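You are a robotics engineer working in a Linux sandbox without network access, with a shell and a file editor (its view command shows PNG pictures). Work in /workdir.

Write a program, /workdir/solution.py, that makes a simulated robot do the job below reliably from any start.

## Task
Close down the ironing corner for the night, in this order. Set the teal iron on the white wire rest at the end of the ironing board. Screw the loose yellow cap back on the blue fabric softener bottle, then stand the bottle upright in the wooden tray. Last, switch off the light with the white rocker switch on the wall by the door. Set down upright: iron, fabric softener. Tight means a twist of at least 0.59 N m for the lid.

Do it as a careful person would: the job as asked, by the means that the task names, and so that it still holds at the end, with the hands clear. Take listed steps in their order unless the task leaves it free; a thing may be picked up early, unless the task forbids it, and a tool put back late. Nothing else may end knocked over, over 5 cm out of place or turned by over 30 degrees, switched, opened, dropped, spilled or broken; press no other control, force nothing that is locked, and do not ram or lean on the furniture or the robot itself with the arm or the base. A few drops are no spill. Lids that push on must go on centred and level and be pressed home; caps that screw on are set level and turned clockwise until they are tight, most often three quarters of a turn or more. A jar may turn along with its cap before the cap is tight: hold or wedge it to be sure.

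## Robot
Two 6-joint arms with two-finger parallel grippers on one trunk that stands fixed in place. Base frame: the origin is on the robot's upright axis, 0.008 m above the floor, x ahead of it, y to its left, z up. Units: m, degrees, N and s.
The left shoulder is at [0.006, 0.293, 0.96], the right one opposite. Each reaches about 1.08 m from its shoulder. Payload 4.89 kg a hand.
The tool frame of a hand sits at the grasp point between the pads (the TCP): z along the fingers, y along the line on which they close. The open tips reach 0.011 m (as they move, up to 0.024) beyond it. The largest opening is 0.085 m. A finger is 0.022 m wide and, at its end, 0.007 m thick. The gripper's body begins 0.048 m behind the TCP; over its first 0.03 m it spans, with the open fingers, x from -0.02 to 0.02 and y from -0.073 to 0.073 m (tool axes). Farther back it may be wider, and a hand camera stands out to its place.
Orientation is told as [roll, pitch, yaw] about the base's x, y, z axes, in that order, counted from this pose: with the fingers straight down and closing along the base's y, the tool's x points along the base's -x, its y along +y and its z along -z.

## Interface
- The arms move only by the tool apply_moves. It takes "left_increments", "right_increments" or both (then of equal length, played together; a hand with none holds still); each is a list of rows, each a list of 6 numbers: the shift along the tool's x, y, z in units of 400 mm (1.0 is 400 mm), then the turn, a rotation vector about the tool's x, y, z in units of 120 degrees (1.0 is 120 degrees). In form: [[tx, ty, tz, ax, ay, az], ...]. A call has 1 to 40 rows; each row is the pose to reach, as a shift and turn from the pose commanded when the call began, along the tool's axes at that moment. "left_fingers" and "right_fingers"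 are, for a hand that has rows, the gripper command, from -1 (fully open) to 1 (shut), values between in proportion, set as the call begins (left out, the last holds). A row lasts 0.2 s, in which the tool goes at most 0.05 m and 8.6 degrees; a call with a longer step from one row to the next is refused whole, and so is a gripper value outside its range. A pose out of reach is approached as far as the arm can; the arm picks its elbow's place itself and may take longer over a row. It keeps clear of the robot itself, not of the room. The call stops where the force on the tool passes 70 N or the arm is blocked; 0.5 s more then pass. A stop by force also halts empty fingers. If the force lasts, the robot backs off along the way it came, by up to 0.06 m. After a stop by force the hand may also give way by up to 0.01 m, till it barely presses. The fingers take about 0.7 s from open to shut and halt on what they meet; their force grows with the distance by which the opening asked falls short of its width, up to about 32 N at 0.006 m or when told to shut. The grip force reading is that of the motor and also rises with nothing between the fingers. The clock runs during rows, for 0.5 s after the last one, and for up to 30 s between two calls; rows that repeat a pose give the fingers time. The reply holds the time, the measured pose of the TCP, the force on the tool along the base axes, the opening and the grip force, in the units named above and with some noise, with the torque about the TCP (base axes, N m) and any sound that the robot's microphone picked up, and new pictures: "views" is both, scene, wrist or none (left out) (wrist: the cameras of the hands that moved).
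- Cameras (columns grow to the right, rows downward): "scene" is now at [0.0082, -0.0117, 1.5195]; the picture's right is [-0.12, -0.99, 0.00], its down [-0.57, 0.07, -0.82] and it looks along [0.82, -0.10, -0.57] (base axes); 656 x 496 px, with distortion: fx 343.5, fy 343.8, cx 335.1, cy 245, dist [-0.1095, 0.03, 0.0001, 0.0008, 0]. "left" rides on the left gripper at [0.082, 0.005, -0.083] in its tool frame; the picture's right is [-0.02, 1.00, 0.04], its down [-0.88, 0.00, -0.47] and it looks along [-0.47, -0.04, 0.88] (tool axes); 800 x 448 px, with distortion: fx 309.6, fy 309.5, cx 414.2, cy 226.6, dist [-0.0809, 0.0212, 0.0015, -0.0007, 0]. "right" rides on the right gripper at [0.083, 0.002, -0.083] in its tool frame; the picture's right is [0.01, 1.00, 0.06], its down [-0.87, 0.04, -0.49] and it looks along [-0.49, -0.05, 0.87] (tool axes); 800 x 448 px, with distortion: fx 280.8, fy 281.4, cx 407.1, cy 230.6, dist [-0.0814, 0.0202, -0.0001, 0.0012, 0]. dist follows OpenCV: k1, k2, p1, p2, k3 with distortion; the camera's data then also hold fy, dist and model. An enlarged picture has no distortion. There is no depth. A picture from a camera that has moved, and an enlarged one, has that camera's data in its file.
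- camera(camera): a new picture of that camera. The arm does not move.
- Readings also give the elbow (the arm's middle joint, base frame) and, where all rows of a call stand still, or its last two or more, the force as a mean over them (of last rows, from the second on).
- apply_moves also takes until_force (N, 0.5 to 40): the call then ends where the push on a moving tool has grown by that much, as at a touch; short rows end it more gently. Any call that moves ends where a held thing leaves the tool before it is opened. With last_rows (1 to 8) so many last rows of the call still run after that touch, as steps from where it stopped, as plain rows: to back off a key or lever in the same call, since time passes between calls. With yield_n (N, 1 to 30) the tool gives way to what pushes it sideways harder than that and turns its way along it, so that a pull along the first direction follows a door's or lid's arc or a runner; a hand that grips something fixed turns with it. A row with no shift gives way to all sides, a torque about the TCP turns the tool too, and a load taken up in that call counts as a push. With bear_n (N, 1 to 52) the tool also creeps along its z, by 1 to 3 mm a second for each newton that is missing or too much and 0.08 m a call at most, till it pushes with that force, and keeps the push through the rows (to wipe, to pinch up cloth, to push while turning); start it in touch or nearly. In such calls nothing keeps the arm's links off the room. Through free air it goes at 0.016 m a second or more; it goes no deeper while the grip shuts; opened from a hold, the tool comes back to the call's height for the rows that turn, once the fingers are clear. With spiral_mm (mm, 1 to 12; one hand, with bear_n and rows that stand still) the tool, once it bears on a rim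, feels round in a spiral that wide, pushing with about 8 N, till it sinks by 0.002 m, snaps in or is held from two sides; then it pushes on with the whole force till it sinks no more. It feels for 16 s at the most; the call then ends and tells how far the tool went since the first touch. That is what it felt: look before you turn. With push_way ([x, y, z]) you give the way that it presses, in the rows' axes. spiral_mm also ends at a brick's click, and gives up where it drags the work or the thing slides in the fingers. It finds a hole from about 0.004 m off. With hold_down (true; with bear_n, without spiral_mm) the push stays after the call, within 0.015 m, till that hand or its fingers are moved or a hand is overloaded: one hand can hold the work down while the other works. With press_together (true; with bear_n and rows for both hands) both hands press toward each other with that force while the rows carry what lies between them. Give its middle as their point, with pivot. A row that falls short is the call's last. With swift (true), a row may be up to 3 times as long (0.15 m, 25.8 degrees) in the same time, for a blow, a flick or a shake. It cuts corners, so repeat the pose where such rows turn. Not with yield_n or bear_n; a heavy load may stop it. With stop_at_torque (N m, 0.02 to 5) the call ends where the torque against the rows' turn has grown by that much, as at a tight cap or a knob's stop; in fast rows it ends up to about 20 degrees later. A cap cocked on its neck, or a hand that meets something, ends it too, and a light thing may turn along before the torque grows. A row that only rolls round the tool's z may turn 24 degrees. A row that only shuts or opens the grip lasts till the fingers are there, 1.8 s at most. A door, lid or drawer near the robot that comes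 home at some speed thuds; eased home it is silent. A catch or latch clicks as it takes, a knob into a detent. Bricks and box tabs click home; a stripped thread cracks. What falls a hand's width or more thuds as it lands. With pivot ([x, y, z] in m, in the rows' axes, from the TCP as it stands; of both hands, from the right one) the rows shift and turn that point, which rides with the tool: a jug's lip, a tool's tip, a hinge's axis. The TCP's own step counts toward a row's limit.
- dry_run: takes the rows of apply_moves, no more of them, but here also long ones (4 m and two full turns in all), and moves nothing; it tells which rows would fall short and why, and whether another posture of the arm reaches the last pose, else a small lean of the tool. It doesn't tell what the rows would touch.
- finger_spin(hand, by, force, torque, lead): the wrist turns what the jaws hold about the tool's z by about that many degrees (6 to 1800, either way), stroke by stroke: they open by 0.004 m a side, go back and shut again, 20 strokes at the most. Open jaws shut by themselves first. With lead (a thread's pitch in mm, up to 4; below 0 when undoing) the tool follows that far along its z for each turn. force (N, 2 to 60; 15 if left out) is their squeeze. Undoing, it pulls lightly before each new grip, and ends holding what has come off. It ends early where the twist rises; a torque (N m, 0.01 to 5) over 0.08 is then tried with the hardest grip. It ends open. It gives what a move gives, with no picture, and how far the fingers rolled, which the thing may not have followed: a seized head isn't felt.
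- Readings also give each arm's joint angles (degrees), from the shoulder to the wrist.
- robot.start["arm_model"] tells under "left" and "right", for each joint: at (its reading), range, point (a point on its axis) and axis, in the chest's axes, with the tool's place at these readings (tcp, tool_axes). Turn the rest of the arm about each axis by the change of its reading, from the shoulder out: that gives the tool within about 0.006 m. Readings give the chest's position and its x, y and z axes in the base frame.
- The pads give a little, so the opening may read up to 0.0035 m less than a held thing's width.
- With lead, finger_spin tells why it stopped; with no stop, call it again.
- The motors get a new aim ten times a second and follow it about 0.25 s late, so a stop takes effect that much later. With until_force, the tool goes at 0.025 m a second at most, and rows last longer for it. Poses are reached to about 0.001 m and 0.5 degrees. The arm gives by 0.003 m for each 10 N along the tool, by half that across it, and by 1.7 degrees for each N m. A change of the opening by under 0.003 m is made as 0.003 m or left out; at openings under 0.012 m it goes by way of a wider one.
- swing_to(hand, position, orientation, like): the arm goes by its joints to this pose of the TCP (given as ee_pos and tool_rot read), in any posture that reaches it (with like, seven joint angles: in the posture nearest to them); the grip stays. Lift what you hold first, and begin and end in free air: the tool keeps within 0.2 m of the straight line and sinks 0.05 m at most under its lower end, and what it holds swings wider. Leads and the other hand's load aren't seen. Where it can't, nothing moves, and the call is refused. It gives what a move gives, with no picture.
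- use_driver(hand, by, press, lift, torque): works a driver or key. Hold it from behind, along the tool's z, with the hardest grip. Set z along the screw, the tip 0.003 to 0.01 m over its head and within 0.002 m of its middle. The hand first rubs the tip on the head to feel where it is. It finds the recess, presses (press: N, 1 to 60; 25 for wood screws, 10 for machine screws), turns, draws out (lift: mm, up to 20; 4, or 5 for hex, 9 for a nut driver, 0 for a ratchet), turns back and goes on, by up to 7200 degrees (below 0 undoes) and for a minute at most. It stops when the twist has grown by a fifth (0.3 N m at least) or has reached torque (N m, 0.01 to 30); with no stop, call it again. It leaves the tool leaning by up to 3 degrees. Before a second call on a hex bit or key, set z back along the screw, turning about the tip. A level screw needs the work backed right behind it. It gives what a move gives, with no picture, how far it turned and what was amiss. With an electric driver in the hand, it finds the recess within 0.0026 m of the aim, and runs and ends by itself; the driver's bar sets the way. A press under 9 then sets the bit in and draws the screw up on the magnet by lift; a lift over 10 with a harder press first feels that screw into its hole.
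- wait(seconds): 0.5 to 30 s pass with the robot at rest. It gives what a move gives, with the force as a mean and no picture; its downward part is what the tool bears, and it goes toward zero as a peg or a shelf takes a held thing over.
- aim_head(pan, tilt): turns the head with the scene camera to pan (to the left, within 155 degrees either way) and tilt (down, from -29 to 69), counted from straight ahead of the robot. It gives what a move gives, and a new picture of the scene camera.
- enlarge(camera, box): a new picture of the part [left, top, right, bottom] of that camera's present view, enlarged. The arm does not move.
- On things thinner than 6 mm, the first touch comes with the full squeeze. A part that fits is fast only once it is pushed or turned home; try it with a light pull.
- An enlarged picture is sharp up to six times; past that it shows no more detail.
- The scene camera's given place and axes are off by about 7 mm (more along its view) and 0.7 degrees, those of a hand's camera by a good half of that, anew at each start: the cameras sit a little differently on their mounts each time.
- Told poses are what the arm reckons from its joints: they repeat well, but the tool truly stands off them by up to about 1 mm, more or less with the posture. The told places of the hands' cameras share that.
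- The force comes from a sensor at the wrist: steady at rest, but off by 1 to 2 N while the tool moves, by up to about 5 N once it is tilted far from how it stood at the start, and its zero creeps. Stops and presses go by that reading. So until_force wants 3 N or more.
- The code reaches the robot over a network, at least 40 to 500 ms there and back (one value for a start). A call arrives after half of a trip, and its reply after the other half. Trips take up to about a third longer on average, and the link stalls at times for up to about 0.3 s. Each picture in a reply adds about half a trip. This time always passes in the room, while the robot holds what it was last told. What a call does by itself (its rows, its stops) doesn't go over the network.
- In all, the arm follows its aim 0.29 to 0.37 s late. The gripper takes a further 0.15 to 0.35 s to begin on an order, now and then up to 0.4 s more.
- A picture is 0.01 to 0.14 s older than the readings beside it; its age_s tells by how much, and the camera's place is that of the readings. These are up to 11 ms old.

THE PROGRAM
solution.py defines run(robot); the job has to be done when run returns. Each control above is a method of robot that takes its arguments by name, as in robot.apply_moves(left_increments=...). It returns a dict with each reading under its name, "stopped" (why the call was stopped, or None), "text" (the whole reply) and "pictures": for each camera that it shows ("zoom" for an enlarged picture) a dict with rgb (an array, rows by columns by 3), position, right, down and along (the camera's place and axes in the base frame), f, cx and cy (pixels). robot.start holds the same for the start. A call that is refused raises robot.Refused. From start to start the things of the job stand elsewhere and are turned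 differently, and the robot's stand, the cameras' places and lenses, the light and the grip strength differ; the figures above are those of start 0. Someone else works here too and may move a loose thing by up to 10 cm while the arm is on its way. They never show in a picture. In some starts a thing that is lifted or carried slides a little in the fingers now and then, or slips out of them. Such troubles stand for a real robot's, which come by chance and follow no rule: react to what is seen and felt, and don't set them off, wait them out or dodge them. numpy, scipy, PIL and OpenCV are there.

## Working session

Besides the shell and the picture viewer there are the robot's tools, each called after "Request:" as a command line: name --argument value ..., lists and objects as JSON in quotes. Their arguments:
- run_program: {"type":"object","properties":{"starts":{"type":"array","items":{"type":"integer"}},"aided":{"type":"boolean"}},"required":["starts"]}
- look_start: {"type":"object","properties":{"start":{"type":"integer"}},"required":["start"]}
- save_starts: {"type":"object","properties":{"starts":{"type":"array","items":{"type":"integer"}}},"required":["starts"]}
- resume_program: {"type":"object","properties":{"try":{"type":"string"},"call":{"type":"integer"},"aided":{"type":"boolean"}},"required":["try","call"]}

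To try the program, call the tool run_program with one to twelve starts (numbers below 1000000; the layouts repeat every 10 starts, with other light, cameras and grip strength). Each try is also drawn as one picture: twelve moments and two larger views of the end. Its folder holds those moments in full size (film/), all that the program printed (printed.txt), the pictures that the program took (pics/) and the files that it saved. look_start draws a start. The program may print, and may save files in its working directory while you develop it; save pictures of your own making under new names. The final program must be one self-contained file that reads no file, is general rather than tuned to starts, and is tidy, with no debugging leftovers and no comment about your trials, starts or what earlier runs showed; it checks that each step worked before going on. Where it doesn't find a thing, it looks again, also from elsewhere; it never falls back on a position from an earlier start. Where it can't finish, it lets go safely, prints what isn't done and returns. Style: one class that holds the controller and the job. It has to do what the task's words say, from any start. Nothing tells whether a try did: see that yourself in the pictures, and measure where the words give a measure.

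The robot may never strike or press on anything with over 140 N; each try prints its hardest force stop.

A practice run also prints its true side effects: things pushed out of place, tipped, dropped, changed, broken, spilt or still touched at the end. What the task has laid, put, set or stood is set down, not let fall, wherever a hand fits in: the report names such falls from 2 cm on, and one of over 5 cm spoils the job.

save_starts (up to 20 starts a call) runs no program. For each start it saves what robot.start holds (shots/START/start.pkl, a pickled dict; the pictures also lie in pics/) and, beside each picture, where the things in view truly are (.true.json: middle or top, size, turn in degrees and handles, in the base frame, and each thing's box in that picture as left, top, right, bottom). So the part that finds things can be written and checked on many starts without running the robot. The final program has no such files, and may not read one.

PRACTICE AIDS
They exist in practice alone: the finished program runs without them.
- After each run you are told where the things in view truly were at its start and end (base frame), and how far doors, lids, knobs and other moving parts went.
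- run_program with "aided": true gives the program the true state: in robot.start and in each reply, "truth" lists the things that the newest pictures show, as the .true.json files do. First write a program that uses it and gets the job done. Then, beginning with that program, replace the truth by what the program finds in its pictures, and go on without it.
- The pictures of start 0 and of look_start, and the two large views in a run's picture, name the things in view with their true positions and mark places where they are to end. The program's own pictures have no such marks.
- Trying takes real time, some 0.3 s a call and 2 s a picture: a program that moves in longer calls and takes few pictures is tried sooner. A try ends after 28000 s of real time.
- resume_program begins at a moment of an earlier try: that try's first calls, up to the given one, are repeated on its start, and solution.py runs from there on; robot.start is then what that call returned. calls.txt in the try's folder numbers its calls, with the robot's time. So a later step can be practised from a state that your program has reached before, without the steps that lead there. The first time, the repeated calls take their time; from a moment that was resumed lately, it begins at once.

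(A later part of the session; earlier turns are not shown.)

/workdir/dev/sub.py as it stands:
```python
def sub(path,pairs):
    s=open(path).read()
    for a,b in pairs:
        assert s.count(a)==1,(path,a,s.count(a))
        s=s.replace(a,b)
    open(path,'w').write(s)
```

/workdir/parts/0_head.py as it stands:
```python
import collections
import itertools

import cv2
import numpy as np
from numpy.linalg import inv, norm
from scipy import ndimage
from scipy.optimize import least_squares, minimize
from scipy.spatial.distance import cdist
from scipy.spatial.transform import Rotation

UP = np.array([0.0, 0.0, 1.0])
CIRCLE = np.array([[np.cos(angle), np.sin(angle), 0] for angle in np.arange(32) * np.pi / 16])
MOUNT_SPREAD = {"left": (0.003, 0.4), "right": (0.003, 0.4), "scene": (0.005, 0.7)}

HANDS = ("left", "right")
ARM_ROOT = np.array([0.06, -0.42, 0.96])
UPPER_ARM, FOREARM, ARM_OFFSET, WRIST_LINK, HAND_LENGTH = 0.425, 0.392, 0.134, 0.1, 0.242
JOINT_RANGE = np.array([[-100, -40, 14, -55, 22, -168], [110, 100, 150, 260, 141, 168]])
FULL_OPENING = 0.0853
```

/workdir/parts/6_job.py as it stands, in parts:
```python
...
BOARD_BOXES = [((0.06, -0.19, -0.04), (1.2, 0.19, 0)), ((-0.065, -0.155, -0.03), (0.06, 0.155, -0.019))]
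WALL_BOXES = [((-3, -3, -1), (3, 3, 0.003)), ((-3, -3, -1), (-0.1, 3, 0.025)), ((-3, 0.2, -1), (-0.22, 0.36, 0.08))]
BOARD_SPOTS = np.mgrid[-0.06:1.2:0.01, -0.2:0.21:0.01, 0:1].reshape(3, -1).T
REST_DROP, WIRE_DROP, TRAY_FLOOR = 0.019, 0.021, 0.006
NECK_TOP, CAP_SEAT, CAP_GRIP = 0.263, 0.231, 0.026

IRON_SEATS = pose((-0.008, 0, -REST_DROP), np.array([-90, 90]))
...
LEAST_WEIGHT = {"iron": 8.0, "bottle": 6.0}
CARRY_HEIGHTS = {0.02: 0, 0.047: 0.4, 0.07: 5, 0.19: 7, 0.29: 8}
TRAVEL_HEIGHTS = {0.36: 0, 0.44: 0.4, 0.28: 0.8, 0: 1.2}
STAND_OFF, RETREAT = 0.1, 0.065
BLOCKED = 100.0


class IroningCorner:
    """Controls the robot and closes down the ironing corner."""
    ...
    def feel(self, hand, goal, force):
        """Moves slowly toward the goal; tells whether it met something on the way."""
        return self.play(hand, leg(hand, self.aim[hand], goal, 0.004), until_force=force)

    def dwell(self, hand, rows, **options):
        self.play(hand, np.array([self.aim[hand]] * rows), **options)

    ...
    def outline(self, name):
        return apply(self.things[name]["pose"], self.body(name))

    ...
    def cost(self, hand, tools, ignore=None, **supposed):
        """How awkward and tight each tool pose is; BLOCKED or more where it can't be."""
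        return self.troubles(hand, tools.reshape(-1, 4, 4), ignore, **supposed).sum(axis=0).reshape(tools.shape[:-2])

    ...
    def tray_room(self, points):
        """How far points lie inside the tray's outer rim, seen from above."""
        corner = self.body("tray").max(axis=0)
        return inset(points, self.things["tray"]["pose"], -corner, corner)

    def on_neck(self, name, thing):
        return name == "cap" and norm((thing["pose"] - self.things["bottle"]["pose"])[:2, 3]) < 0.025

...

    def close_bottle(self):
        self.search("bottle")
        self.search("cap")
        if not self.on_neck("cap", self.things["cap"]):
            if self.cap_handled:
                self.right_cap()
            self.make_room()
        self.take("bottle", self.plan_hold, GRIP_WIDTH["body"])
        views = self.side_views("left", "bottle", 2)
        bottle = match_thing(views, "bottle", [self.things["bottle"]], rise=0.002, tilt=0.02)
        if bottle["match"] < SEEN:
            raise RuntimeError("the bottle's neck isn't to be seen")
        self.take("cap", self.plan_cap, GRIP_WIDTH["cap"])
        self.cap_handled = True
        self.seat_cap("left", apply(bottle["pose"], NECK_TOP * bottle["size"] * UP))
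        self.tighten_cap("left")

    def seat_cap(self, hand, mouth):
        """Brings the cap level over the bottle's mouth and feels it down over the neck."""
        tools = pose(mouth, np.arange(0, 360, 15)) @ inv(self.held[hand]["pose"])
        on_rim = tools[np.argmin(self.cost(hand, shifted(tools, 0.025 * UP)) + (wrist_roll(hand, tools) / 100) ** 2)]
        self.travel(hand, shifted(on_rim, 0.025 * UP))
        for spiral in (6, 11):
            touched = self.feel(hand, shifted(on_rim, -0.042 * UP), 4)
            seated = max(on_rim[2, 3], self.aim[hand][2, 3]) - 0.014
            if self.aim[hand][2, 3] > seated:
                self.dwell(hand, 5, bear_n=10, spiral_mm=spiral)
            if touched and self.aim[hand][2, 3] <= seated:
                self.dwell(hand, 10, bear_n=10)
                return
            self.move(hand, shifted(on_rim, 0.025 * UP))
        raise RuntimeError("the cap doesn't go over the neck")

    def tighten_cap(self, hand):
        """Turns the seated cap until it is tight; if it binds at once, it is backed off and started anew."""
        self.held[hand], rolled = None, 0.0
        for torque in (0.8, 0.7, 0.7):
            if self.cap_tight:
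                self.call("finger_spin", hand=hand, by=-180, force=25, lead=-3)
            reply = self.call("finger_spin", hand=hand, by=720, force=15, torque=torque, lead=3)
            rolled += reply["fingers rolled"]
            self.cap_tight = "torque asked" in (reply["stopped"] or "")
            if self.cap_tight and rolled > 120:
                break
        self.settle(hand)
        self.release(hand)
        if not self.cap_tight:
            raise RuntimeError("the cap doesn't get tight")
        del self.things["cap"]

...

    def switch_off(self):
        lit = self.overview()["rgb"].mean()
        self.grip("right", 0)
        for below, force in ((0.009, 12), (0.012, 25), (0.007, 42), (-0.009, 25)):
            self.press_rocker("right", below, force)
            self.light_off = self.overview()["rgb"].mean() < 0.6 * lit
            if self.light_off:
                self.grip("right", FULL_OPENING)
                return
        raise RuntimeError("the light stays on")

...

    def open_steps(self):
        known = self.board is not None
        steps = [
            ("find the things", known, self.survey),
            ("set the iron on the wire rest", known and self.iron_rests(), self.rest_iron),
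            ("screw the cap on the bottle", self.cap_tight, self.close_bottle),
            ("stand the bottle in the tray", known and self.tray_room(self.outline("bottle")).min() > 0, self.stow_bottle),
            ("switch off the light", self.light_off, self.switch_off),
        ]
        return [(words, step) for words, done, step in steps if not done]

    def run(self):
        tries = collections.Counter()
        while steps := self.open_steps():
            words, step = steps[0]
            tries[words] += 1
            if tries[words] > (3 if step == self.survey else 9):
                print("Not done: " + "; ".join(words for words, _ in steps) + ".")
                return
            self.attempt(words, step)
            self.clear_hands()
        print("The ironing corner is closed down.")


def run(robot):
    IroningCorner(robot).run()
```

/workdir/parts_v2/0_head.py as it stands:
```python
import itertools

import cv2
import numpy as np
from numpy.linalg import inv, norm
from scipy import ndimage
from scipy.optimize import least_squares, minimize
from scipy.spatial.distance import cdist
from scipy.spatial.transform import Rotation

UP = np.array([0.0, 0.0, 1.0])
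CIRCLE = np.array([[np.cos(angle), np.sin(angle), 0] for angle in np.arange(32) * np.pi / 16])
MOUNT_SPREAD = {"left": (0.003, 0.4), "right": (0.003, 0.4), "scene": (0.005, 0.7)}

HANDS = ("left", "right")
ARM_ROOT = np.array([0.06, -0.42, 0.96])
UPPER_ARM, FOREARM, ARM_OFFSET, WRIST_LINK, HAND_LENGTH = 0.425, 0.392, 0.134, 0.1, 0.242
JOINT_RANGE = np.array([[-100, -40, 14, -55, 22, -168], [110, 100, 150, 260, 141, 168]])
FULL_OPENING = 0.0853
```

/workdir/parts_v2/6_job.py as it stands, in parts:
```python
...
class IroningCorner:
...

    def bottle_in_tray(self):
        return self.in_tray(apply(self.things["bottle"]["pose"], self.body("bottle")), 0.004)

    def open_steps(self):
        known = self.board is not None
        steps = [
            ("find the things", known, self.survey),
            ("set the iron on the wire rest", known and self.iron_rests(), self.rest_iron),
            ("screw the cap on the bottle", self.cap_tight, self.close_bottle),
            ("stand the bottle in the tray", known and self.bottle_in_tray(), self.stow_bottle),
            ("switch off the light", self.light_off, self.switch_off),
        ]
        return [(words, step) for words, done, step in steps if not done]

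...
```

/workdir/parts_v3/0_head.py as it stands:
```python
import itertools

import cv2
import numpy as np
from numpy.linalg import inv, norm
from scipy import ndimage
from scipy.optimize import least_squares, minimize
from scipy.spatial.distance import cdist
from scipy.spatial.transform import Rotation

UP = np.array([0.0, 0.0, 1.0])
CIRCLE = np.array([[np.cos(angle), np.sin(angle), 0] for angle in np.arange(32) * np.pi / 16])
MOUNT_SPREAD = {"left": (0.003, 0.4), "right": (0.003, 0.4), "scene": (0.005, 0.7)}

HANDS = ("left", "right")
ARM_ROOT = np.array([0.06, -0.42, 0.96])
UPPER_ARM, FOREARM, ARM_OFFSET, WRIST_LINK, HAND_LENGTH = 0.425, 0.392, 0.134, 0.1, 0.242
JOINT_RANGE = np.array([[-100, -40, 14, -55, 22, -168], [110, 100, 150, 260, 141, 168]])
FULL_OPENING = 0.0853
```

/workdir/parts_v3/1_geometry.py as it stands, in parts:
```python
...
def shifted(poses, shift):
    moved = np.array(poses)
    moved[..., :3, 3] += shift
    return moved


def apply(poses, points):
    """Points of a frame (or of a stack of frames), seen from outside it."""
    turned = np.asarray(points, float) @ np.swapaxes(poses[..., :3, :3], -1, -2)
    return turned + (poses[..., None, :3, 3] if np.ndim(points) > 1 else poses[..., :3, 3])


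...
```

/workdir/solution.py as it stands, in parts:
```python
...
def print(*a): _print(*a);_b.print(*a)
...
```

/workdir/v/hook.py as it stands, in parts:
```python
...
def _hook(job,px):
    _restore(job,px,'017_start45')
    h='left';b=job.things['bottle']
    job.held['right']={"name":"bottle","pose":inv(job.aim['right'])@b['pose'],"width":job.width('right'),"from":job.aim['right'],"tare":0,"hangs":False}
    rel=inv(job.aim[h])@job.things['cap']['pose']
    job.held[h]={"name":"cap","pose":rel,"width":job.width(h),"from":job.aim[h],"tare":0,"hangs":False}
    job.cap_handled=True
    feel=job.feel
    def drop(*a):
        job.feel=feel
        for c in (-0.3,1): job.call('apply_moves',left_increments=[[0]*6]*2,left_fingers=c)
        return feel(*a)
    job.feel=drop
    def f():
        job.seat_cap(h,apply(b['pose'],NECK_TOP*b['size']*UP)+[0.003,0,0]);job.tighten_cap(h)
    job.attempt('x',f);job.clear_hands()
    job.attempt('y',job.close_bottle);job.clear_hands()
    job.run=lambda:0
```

```bash
cd /workdir && cat $(ls -d runs/*_start45 | tail -1)/debug.txt | sed -E 's/iron \[[^|]*\| //; s/tray \[[^|]*\| //' | grep -v "until_force': 6" | cut -c1-200 | head -50
```

```text
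 > seat_cap ['left'] call 2
      TRUE lid [0.662, 0.18, 0.893] -> [0.662, 0.178, 1.183] yaw 43.0 43.0 tilt 0
      TRUE lid [0.662, 0.178, 1.183] -> [0.522, 0.053, 1.182] yaw 43.0 30.0 tilt 0
      TRUE lid [0.522, 0.053, 1.181] -> [0.524, 0.051, 1.146] yaw 30.0 27.0 tilt 16
   # 6 289.1 left {'left_fingers': -0.3} [0.522, 0.0529, 1.1909] F [0.6, -0.7, -0.4] w 0.0552  
      TRUE lid [0.524, 0.051, 1.146] -> [0.521, 0.055, 1.126] yaw 27.0 21.0 tilt 0
   # 7 290.9 left {'left_fingers': 1} [0.5219, 0.0528, 1.191] F [0.2, -0.3, -0.4] w 0.0  
   # 8 293.5 left {'until_force': 4} [0.5221, 0.0523, 1.168] F [-0.3, -0.8, 0.8] w 0.0 stopped in row 9 (left hand): the force on the tool changed by as much as was asked; the commanded pose now li 
Trying to x: the cap slipped out of the fingers.
   # 10 296.9 left {'left_fingers': -1.0} [0.5221, 0.0532, 1.1681] F [-0.1, -0.3, -0.4] w 0.0852  
   # 14 305.6 right {'right_fingers': -1.0} [0.5035, 0.0466, 1.0218] F [2.9, -1.6, 3.8] w 0.0852  
      #19 b c!MOVED i t bottle [ 0.  -0.   0.9] 0d m0.92 | cap [ 1.8 -0.5  0. ] 0d m0.97
 > close_bottle [] call 19
      #20 b c i t bottle [ 0.  -0.   0.9] 0d m0.92 | cap [ 1.8 -0.5  0. ] 0d m0.97
      #21 b c i t bottle [ 0.  -0.   0.9] 0d m0.92 | cap [ 1.8 -0.5  0. ] 0d m0.97
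 > take ['bottle'] call 21
      #28 b c t bottle [-1.  -0.8  0.9] -3d m0.94 | cap [ 1.8 -0.5  0. ] 0d m0.94
      #32 b c t bottle [-1.  -0.8  0.9] -3d m0.96 | cap [ 1.8 -0.5  0. ] 0d m0.93
      #36 b c t bottle [-1.  -0.8  0.9] -3d m0.86 | cap [ 1.8 -0.5  0. ] 0d m0.97
   # 37 341.6 right {'right_fingers': 1.0} [0.5024, 0.0462, 1.022] F [1.7, -2.4, 3.8] w 0.0636  
 > side_views ['left', 'bottle'] call 37
 > take ['cap'] call 46
      #54 c i t bottle [-1.  -0.8  0.9] -3d m0.86 | cap [-0.4 -0.5  1.2] 0d m0.98
      #58 c i t bottle [-1.  -0.8  0.9] -3d m0.86 | cap [-0.4 -0.5  1.2] 0d m0.98
      #62 c t bottle [-1.  -0.8  0.9] -3d m0.86 | cap [-0.4 -0.5  1.2] 0d m0.96
   # 63 382.9 left {'left_fingers': 1.0} [0.5197, 0.0534, 1.1357] F [0.0, 0.3, -0.6] w 0.0492  
 > seat_cap ['left'] call 63
      TRUE fabric softener [0.52, 0.054, 1.006] -> [0.521, 0.056, 1.048] yaw 26.0 23.0 tilt 2
      TRUE lid [0.52, 0.054, 1.126] -> [0.519, 0.06, 1.167] yaw 21.0 -10.0 tilt 2
      TRUE fabric softener [0.521, 0.056, 1.048] -> [0.522, 0.056, 1.035] yaw 23.0 23.0 tilt 2
      TRUE lid [0.519, 0.06, 1.167] -> [0.52, 0.06, 1.155] yaw -10.0 -10.0 tilt 2
   # 65 388.6 left {'until_force': 4} [0.5193, 0.0604, 1.1647] F [0.3, -0.9, -3.3] w 0.0492 stopped in row 10 (left hand): the force on the tool changed by as much as was asked; the commanded pose now
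      TRUE lid [0.519, 0.06, 1.154] -> [0.522, 0.063, 1.152] yaw -10.0 -11.0 tilt 3
   # 67 407.4 left {'bear_n': 10, 'spiral_mm': 6} [0.5215, 0.0629, 1.1616] F [-0.7, -3.1, 6.6] w 0.0496  {'the left tool went since the first touch': [0.0026, 0.0025, 0.0016]}
      TRUE fabric softener [0.523, 0.057, 1.032] -> [0.522, 0.057, 1.045] yaw 23.0 23.0 tilt 2
      TRUE lid [0.522, 0.063, 1.152] -> [0.518, 0.06, 1.165] yaw -11.0 -10.0 tilt 2
Trying to y: the left arm fell short.
 > lift ['left'] call 70
      TRUE fabric softener [0.522, 0.057, 1.045] -> [0.523, 0.058, 1.062] yaw 23.0 23.0 tilt 2
      TRUE lid [0.518, 0.06, 1.165] -> [0.519, 0.06, 1.182] yaw -10.0 -10.0 tilt 2
      TRUE fabric softener [0.523, 0.058, 1.062] -> [0.524, 0.056, 1.047] yaw 23.0 22.0 tilt 1
      TRUE lid [0.519, 0.06, 1.182] -> [0.521, 0.055, 1.175] yaw -10.0 21.0 tilt 3
 > set_down ['left'] call 72
      TRUE lid [0.521, 0.055, 1.175] -> [0.521, 0.056, 1.166] yaw 21.0 21.0 tilt 2
   # 73 417.4 left {'until_force': 4} [0.5207, 0.0554, 1.1762] F [0.5, -0.1, -2.1] w 0.0492 stopped in row 5 (left hand): the force on the tool changed by as much as was asked; the commanded pose now 
      TRUE lid [0.521, 0.054, 1.167] -> [0.521, 0.055, 1.163] yaw 21.0 21.0 tilt 2
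   # 75 420.1 left {'until_force': 4} [0.5202, 0.0548, 1.1734] F [1.4, 0.1, -0.6] w 0.0492 stopped in row 4 (left hand): the force on the tool changed by as much as was asked; the commanded pose now l
   # 77 423.0 left {'left_fingers': -1.0} [0.5208, 0.0549, 1.174] F [0.3, -0.3, -0.8] w 0.0852  
      TRUE fabric softener [0.525, 0.056, 1.042] -> [0.525, 0.057, 1.006] yaw 22.0 23.0 tilt 0
      TRUE lid [0.522, 0.056, 1.162] -> [0.525, 0.056, 1.126] yaw 22.0 32.0 tilt 0
```

```bash
cd /workdir && cat > v/e.py <<'E'
import sys,re;sys.path.insert(0,'dev')
from sub import sub
sub('parts/6_job.py',[
('''        if not self.on_neck("cap", self.things["cap"]):
            if self.cap_handled:''','''        on_neck = self.on_neck("cap", self.things["cap"])
        if not on_neck:
            if self.cap_handled:'''),
('''        self.seat_cap("left", apply(bottle["pose"], NECK_TOP * bottle["size"] * UP))
''','''        on_thread = on_neck and self.feel("left", shifted(self.aim["left"], 0.04 * UP), 5)
        if not on_thread:
            self.seat_cap("left", apply(bottle["pose"], NECK_TOP * bottle["size"] * UP))
'''),
('''                self.dwell(hand, 10, bear_n=10)
''',''),
('''        self.held[hand], rolled = None, 0.0
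''','''        self.dwell(hand, 10, bear_n=10)
        self.held[hand], rolled = None, 0.0
'''),
])
E
python3 v/e.py; sed -i "s/    job.run=lambda:0/    if not job.cap_tight: job.attempt('z',job.close_bottle);job.clear_hands()\n    job.run=lambda:0/" v/hook.py; dev/build.sh v/hook.py
```

```text
1353 solution.py
```

Request:
resume_program --try "017_start45" --call 160 --aided true

```text
start 45: the program ran to its end; ended at 441 s after 79 calls; force stops 0; side effects: none; picture: runs/031_start45/film.png
truly, at the start (base frame, m): iron middle [0.583, -0.01, 0.95], turned -36.0 degrees; ironing board iron rest top [0.482, -0.126, 0.856], turned 43.0 degrees; fabric softener middle [0.799, -0.041, 1.006], turned 38.0 degrees; guest amenity tray top [0.961, 0.38, 0.881], turned -21.0 degrees; laundry light switch middle [0.667, -0.36, 1.196], turned to 12.0 degrees (shut -12.0, open 12.0)
truly, at the end (base frame, m): iron middle [0.473, -0.129, 0.932], turned -47.0 degrees; fabric softener middle [0.523, 0.056, 1.006], turned 22.0 degrees; guest amenity tray top [0.961, 0.38, 0.881], turned -21.0 degrees; laundry light switch middle [0.667, -0.36, 1.196], turned to 12.0 degrees (shut -12.0, open 12.0)
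truly, parts that move: laundry light switch turns from -12 (shut) to 12 (open) degrees: 12 at the start, 12 to 12 on the way, 12 at the end; iron heat dial turns from 0 (shut) to 270 (open) degrees: 0 at the start, 0 to 0 on the way, 0 at the end
Trying to x: the cap slipped out of the fingers.
cpu 6 calls 79 pictures 20
```

```bash
cd /workdir && cat $(ls -d runs/*_start45 | tail -1)/debug.txt | sed -E 's/iron \[[^|]*\| //; s/tray \[[^|]*\| //' | grep -v -E "until_force': 6|^      #" | cut -c1-240 | head -50
```

```text
 > seat_cap ['left'] call 2
      TRUE lid [0.662, 0.18, 0.893] -> [0.662, 0.178, 1.183] yaw 43.0 43.0 tilt 0
      TRUE lid [0.662, 0.178, 1.183] -> [0.522, 0.053, 1.182] yaw 43.0 30.0 tilt 0
      TRUE lid [0.522, 0.053, 1.181] -> [0.521, 0.055, 1.126] yaw 30.0 24.0 tilt 0
   # 6 289.4 left {'left_fingers': -0.3} [0.5219, 0.053, 1.1911] F [0.2, -0.1, 0.0] w 0.0552  
   # 7 291.4 left {'left_fingers': 1} [0.5226, 0.0527, 1.1911] F [0.5, 0.1, -0.2] w 0.0  
   # 8 293.9 left {'until_force': 4} [0.5221, 0.0522, 1.1677] F [0.0, -0.9, 1.5] w 0.0 stopped in row 9 (left hand): the force on the tool changed by as much as was asked; the commanded pose now li 
Trying to x: the cap slipped out of the fingers.
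   # 10 297.4 left {'left_fingers': -1.0} [0.5222, 0.0522, 1.1678] F [0.1, -0.3, -0.2] w 0.0848  
   # 14 306.2 right {'right_fingers': -1.0} [0.5034, 0.0467, 1.0218] F [2.7, -2.2, 4.0] w 0.0852  
 > close_bottle [] call 19
 > take ['bottle'] call 21
   # 37 342.9 right {'right_fingers': 1.0} [0.5023, 0.0463, 1.0215] F [2.3, -2.4, 6.7] w 0.0636  
 > side_views ['left', 'bottle'] call 37
 > take ['cap'] call 46
   # 63 384.3 left {'left_fingers': 1.0} [0.5191, 0.0537, 1.1351] F [0.8, 0.2, -0.2] w 0.0488  
   # 64 385.7 left {'until_force': 5} [0.519, 0.0537, 1.1353] F [0.0, 0.2, -0.8] w 0.0488 stopped in row 3 (left hand): the force on the tool changed by as much as was asked; the commanded pose now li 
 > tighten_cap ['left'] call 65
   # 66 389.8 left {'bear_n': 10} [0.5193, 0.0536, 1.135] F [-0.8, 0.5, 10.2] w 0.0488  
      TRUE lid [0.52, 0.054, 1.126] -> [0.523, 0.055, 1.123] yaw 24.0 97.0 tilt 0
   # 68 419.8 left {'hand': 'left', 'by': 720, 'force': 15, 'torque': 0.8, 'lead': 3} [0.5221, 0.0544, 1.1328] F [0.5, -0.6, -0.4] w 0.0724 the twist at the wrist rose to the torque asked for {'fingers rolled': 280.0, 'strokes': 4}
   # 70 422.6 left {'left_fingers': -1.0} [0.522, 0.0544, 1.1328] F [0.4, -0.5, -0.4] w 0.0852  
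   # 74 431.3 right {'right_fingers': -1.0} [0.5022, 0.046, 1.0218] F [2.7, -1.8, 3.8] w 0.0852  
cpu 6 calls 79 pictures 20
```

```bash
cd /workdir && cat > v/e.py <<'E'
import sys,re;sys.path.insert(0,'dev')
from sub import sub
sub('parts/0_head.py',[('import collections\n','''"""Closes down the ironing corner: iron on its rest, cap on the bottle, bottle in the tray, light off.

The things are found by fitting their shapes to their colours in several pictures, the wire rest and the switch
by their pattern of light and dark. Moves are planned with a model of both arms; contact is found by touch.
"""
import collections
'''),
('''MOUNT_SPREAD =''','''BLOCKED = 100.0

# How far each camera may sit off its told pose (m, degrees).
MOUNT_SPREAD ='''),
('''HANDS = ("left", "right")
''','''# The right arm's build; the left arm is its mirror image.
HANDS = ("left", "right")
''')])
sub('parts/6_job.py',[
('''BLOCKED = 100.0
''',''),
('''WALL_BOXES = [((-3, -3, -1), (3, 3, 0.003)), ((-3, -3, -1), (-0.1, 3, 0.025)), ((-3, 0.2, -1), (-0.22, 0.36, 0.08))]
BOARD_SPOTS = np.mgrid[-0.06:1.2:0.01, -0.2:0.21:0.01, 0:1].reshape(3, -1).T
''','''BOARD_SPOTS = np.mgrid[-0.06:1.2:0.01, -0.2:0.21:0.01, 0:1].reshape(3, -1).T
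# The wall, the door and its knob in the switch's frame, which has y down and z out of the wall.
WALL_BOXES = [((-3, -3, -1), (3, 3, 0.003)), ((-3, -3, -1), (-0.1, 3, 0.025)), ((-3, 0.2, -1), (-0.22, 0.36, 0.08))]
'''),
('''CARRY_HEIGHTS =''','''# Heights over the board for a load and for an empty hand, each with its cost.
CARRY_HEIGHTS ='''),
('''    def open_steps(self):
''','''    def bottle_in_tray(self):
        return self.tray_room(self.outline("bottle")).min() > 0

    def open_steps(self):
        """The steps that are still to be done as things stand, in their order."""
'''),
('known and self.tray_room(self.outline("bottle")).min() > 0, self','known and self.bottle_in_tray(), self'),
('''    def close_bottle(self):
''','''    def close_bottle(self):
        """The right hand holds the bottle on the board while the left hand screws the cap on."""
'''),
('''    def switch_off(self):
''','''    def switch_off(self):
        """Presses the rocker, harder each time, until the room is seen to go dark."""
'''),
('''    def run(self):
''','''    def run(self):
        """Takes the first open step again and again, with the hands cleared in between, until none is left."""
'''),
])
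E
python3 v/e.py; dev/build.sh final; awk 'length>120{print FILENAME": "FNR": "length}' solution.py; python3 -m pyflakes solution.py 2>&1 | head; python3 - <<'E'
import re,ast
s=open('/workdir/solution.py').read();t=ast.parse(s)
names=[n.name for n in ast.walk(t) if isinstance(n,ast.FunctionDef)]+[x.id for n in t.body if isinstance(n,ast.Assign) for x in ast.walk(n.targets[0]) if isinstance(x,ast.Name)]
print([n for n in names if len(re.findall(r'\b'+n+r'\b',s))<2])
E
rm -rf parts_v4; cp -r parts parts_v4
```

```text
1269 solution.py
python3.13: No module named pyflakes
['__init__']
```

Request:
run_program --starts '[60,61,62,63,64,65,66,67,68,69]'

```text
start 60: the program ran to its end; ended at 483 s after 219 calls; force stops 0; side effects: none; picture: runs/032_start60/film.png
truly, at the start (base frame, m): iron middle [0.698, -0.072, 0.947], turned -40.0 degrees; ironing board iron rest top [0.532, -0.136, 0.853], turned 46.0 degrees; fabric softener middle [0.863, 0.174, 1.003], turned 129.0 degrees; guest amenity tray top [0.949, 0.38, 0.878], turned -80.0 degrees; laundry light switch middle [0.615, -0.386, 1.193], turned to 12.0 degrees (shut -12.0, open 12.0)
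truly, at the end (base frame, m): iron middle [0.524, -0.14, 0.929], turned -44.0 degrees; fabric softener middle [0.951, 0.377, 1.009], turned 100.0 degrees; guest amenity tray top [0.949, 0.38, 0.878], turned -80.0 degrees; laundry light switch middle [0.615, -0.386, 1.192], turned to -12.0 degrees (shut -12.0, open 12.0)
truly, parts that move: laundry light switch turns from -12 (shut) to 12 (open) degrees: 12 at the start, -12 to 12 on the way, -12 at the end; iron heat dial turns from 0 (shut) to 270 (open) degrees: 0 at the start, 0 to 0 on the way, 0 at the end; laundry door knob turns from 0 (shut) to 50 (open) degrees: -0 at the start, -0 to -0 on the way, -0 at the end
The ironing corner is closed down.

start 61: the program ran to its end; ended at 391 s after 208 calls; force stops 0; side effects: none; picture: runs/032_start61/film.png
truly, at the start (base frame, m): iron middle [0.498, 0.057, 0.959], turned 125.0 degrees; ironing board iron rest top [0.457, -0.053, 0.864], turned 50.0 degrees; fabric softener middle [0.747, 0.155, 1.015], turned -140.0 degrees; guest amenity tray top [0.871, 0.388, 0.889], turned -87.0 degrees; laundry light switch middle [0.654, -0.28, 1.205], turned to 12.0 degrees (shut -12.0, open 12.0); iron heat dial middle [0.489, 0.069, 0.962], turned to 0.0 degrees (shut 0.0, open 270.0)
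truly, at the end (base frame, m): iron middle [0.451, -0.057, 0.941], turned 140.0 degrees; fabric softener middle [0.865, 0.388, 1.02], turned -87.0 degrees; guest amenity tray top [0.871, 0.388, 0.889], turned -87.0 degrees; laundry light switch middle [0.654, -0.28, 1.204], turned to -12.0 degrees (shut -12.0, open 12.0)
truly, parts that move: laundry light switch turns from -12 (shut) to 12 (open) degrees: 12 at the start, -12 to 12 on the way, -12 at the end; iron heat dial turns from 0 (shut) to 270 (open) degrees: 0 at the start, 0 to 0 on the way, 0 at the end; laundry door knob turns from 0 (shut) to 50 (open) degrees: -0 at the start, -0 to -0 on the way, -0 at the end
The ironing corner is closed down.

start 62: the program ran to its end; ended at 466 s after 211 calls; force stops 0; side effects: none; picture: runs/032_start62/film.png
truly, at the start (base frame, m): iron middle [0.524, 0.119, 0.955], turned -57.0 degrees; ironing board iron rest top [0.461, -0.038, 0.861], turned 48.0 degrees; fabric softener middle [0.707, 0.156, 1.011], turned -75.0 degrees; guest amenity tray top [0.842, 0.442, 0.886], turned -18.0 degrees; laundry light switch middle [0.663, -0.382, 1.201], turned to 12.0 degrees (shut -12.0, open 12.0); iron heat dial middle [0.532, 0.107, 0.959], turned to 0.0 degrees (shut 0.0, open 270.0)
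truly, at the end (base frame, m): iron middle [0.455, -0.042, 0.937], turned -42.0 degrees; fabric softener middle [0.844, 0.44, 1.018], turned -19.0 degrees; guest amenity tray top [0.842, 0.442, 0.886], turned -18.0 degrees; laundry light switch middle [0.663, -0.382, 1.2], turned to -12.0 degrees (shut -12.0, open 12.0)
truly, parts that move: laundry light switch turns from -12 (shut) to 12 (open) degrees: 12 at the start, -12 to 12 on the way, -12 at the end; iron heat dial turns from 0 (shut) to 270 (open) degrees: 0 at the start, 0 to 0 on the way, 0 at the end; laundry door knob turns from 0 (shut) to 50 (open) degrees: -0 at the start, -0 to -0 on the way, -0 at the end
The ironing corner is closed down.

start 63: the program ran to its end; ended at 456 s after 240 calls; force stops 0; side effects: none; picture: runs/032_start63/film.png
truly, at the start (base frame, m): iron middle [0.539, -0.089, 0.96], turned 134.0 degrees; ironing board iron rest top [0.453, -0.193, 0.866], turned 39.0 degrees; fabric softener middle [0.719, 0.009, 1.016], turned -138.0 degrees; guest amenity tray top [0.859, 0.22, 0.891], turned -55.0 degrees; laundry light switch middle [0.585, -0.469, 1.206], turned to 12.0 degrees (shut -12.0, open 12.0); iron heat dial middle [0.529, -0.079, 0.964], turned to 0.0 degrees (shut 0.0, open 270.0)
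truly, at the end (base frame, m): iron middle [0.447, -0.198, 0.942], turned 128.0 degrees; fabric softener middle [0.859, 0.218, 1.022], turned -55.0 degrees; guest amenity tray top [0.858, 0.22, 0.891], turned -55.0 degrees; laundry light switch middle [0.585, -0.469, 1.205], turned to -12.0 degrees (shut -12.0, open 12.0)
truly, parts that move: laundry light switch turns from -12 (shut) to 12 (open) degrees: 12 at the start, -12 to 12 on the way, -12 at the end; iron heat dial turns from 0 (shut) to 270 (open) degrees: 0 at the start, 0 to 0 on the way, 0 at the end; laundry door knob turns from 0 (shut) to 50 (open) degrees: -0 at the start, -0 to -0 on the way, -0 at the end
Trying to stand the bottle in the tray: the bottle no longer hangs in the fingers.
The ironing corner is closed down.

start 64: the program ran to its end; ended at 491 s after 214 calls; force stops 0; side effects: none; picture: runs/032_start64/film.png
truly, at the start (base frame, m): iron middle [0.754, 0.028, 0.947], turned -146.0 degrees; ironing board iron rest top [0.541, -0.058, 0.853], turned 50.0 degrees; fabric softener middle [0.761, 0.4, 1.003], turned 7.0 degrees; guest amenity tray top [0.946, 0.3, 0.878], turned 58.0 degrees; laundry light switch middle [0.655, -0.387, 1.193], turned to 12.0 degrees (shut -12.0, open 12.0)
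truly, at the end (base frame, m): iron middle [0.535, -0.065, 0.929], turned 140.0 degrees; fabric softener middle [0.952, 0.301, 1.009], turned 62.0 degrees; guest amenity tray top [0.946, 0.3, 0.878], turned 58.0 degrees; laundry light switch middle [0.655, -0.387, 1.192], turned to -12.0 degrees (shut -12.0, open 12.0)
truly, parts that move: laundry light switch turns from -12 (shut) to 12 (open) degrees: 12 at the start, -12 to 12 on the way, -12 at the end; iron heat dial turns from 0 (shut) to 270 (open) degrees: 0 at the start, 0 to 0 on the way, 0 at the end; laundry door knob turns from 0 (shut) to 50 (open) degrees: -0 at the start, -0 to -0 on the way, -0 at the end
The ironing corner is closed down.

start 65: the program ran to its end; ended at 437 s after 215 calls; force stops 0; side effects: none; picture: runs/032_start65/film.png
truly, at the start (base frame, m): iron middle [0.583, -0.01, 0.95], turned -36.0 degrees; ironing board iron rest top [0.482, -0.126, 0.856], turned 43.0 degrees; fabric softener middle [0.799, -0.041, 1.006], turned 38.0 degrees; guest amenity tray top [0.961, 0.38, 0.881], turned -21.0 degrees; laundry light switch middle [0.667, -0.36, 1.196], turned to 12.0 degrees (shut -12.0, open 12.0)
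truly, at the end (base frame, m): iron middle [0.473, -0.13, 0.932], turned -47.0 degrees; fabric softener middle [0.992, 0.369, 1.012], turned 9.0 degrees; guest amenity tray top [0.961, 0.38, 0.881], turned -21.0 degrees; laundry light switch middle [0.667, -0.36, 1.195], turned to -12.0 degrees (shut -12.0, open 12.0)
truly, parts that move: laundry light switch turns from -12 (shut) to 12 (open) degrees: 12 at the start, -12 to 12 on the way, -12 at the end; iron heat dial turns from 0 (shut) to 270 (open) degrees: 0 at the start, 0 to 0 on the way, 0 at the end; laundry door knob turns from 0 (shut) to 50 (open) degrees: -0 at the start, -0 to -0 on the way, -0 at the end
The ironing corner is closed down.

start 66: the program ran to its end; ended at 423 s after 240 calls; force stops 0; side effects: none; picture: runs/032_start66/film.png
truly, at the start (base frame, m): iron middle [0.613, -0.069, 0.964], turned -37.0 degrees; ironing board iron rest top [0.484, -0.181, 0.87], turned 39.0 degrees; fabric softener middle [0.738, 0.008, 1.02], turned -16.0 degrees; guest amenity tray top [0.863, 0.212, 0.894], turned -111.0 degrees; laundry light switch middle [0.644, -0.435, 1.21], turned to 12.0 degrees (shut -12.0, open 12.0)
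truly, at the end (base frame, m): iron middle [0.475, -0.184, 0.946], turned -51.0 degrees; fabric softener middle [0.863, 0.214, 1.026], turned 71.0 degrees; guest amenity tray top [0.863, 0.212, 0.894], turned -111.0 degrees; laundry light switch middle [0.644, -0.435, 1.209], turned to -12.0 degrees (shut -12.0, open 12.0)
truly, parts that move: laundry light switch turns from -12 (shut) to 12 (open) degrees: 12 at the start, -12 to 12 on the way, -12 at the end; iron heat dial turns from 0 (shut) to 270 (open) degrees: 0 at the start, 0 to 0 on the way, 0 at the end; laundry door knob turns from 0 (shut) to 50 (open) degrees: -0 at the start, -0 to -0 on the way, -0 at the end
Trying to set the iron on the wire rest: the iron no longer hangs in the fingers.
The ironing corner is closed down.

start 67: the program ran to its end; ended at 429 s after 211 calls; force stops 0; side effects: none; picture: runs/032_start67/film.png
truly, at the start (base frame, m): iron middle [0.695, 0.196, 0.957], turned -41.0 degrees; ironing board iron rest top [0.576, 0.057, 0.863], turned 51.0 degrees; fabric softener middle [0.805, 0.251, 1.013], turned 130.0 degrees; guest amenity tray top [1.007, 0.489, 0.888], turned -130.0 degrees; laundry light switch middle [0.671, -0.297, 1.203], turned to 12.0 degrees (shut -12.0, open 12.0)
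truly, at the end (base frame, m): iron middle [0.569, 0.053, 0.939], turned -40.0 degrees; fabric softener middle [0.987, 0.465, 1.019], turned 52.0 degrees; laundry light switch middle [0.671, -0.297, 1.202], turned to -12.0 degrees (shut -12.0, open 12.0)
truly, parts that move: laundry light switch turns from -12 (shut) to 12 (open) degrees: 12 at the start, -12 to 12 on the way, -12 at the end; iron heat dial turns from 0 (shut) to 270 (open) degrees: 0 at the start, 0 to 0 on the way, 0 at the end; laundry door knob turns from 0 (shut) to 50 (open) degrees: -0 at the start, -0 to -0 on the way, -0 at the end
The ironing corner is closed down.

start 68: the program ran to its end; ended at 428 s after 225 calls; force stops 0; side effects: none; picture: runs/032_start68/film.png
truly, at the start (base frame, m): iron middle [0.612, 0.003, 0.955], turned 93.0 degrees; ironing board iron rest top [0.459, -0.072, 0.86], turned 41.0 degrees; fabric softener middle [0.818, 0.186, 1.011], turned -32.0 degrees; guest amenity tray top [0.963, 0.447, 0.885], turned -150.0 degrees; laundry light switch middle [0.583, -0.402, 1.201], turned to 12.0 degrees (shut -12.0, open 12.0)
truly, at the end (base frame, m): iron middle [0.452, -0.078, 0.937], turned 130.0 degrees; fabric softener middle [0.968, 0.446, 1.017], turned -116.0 degrees; guest amenity tray top [0.963, 0.447, 0.885], turned -150.0 degrees; laundry light switch middle [0.583, -0.402, 1.2], turned to -12.0 degrees (shut -12.0, open 12.0)
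truly, parts that move: laundry light switch turns from -12 (shut) to 12 (open) degrees: 12 at the start, -12 to 12 on the way, -12 at the end; iron heat dial turns from 0 (shut) to 270 (open) degrees: 0 at the start, 0 to 0 on the way, 0 at the end; laundry door knob turns from 0 (shut) to 50 (open) degrees: -0 at the start, -0 to -0 on the way, -0 at the end
The ironing corner is closed down.

start 69: the program ran to its end; ended at 488 s after 209 calls; force stops 0; side effects: none; picture: runs/032_start69/film.png
truly, at the start (base frame, m): iron middle [0.579, -0.009, 0.96], turned -61.0 degrees; ironing board iron rest top [0.432, -0.124, 0.865], turned 40.0 degrees; fabric softener middle [0.719, 0.032, 1.015], turned -34.0 degrees; guest amenity tray top [0.943, 0.169, 0.89], turned 144.0 degrees; laundry light switch middle [0.59, -0.38, 1.205], turned to 12.0 degrees (shut -12.0, open 12.0)
truly, at the end (base frame, m): iron middle [0.424, -0.127, 0.941], turned -50.0 degrees; fabric softener middle [0.939, 0.168, 1.022], turned 109.0 degrees; guest amenity tray top [0.943, 0.169, 0.89], turned 144.0 degrees; laundry light switch middle [0.59, -0.38, 1.204], turned to -12.0 degrees (shut -12.0, open 12.0)
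truly, parts that move: laundry light switch turns from -12 (shut) to 12 (open) degrees: 12 at the start, -12 to 12 on the way, -12 at the end; iron heat dial turns from 0 (shut) to 270 (open) degrees: 0 at the start, 0 to 0 on the way, 0 at the end; laundry door knob turns from 0 (shut) to 50 (open) degrees: -0 at the start, -0 to -0 on the way, -0 at the end
The ironing corner is closed down.
```

```bash
cd /workdir && ls runs | tail -15 && ls runs/032_start63 && wc -l solution.py && cat runs/032_start63/printed.txt | head -60
```

```text
027_start45
028_start45
029_start45
030_start45
031_start45
032_start60
032_start61
032_start62
032_start63
032_start64
032_start65
032_start66
032_start67
032_start68
032_start69
calls.txt
film
film.png
pics
printed.txt
solution.py
1269 solution.py
Trying to stand the bottle in the tray: the bottle no longer hangs in the fingers.
The ironing corner is closed down.
```

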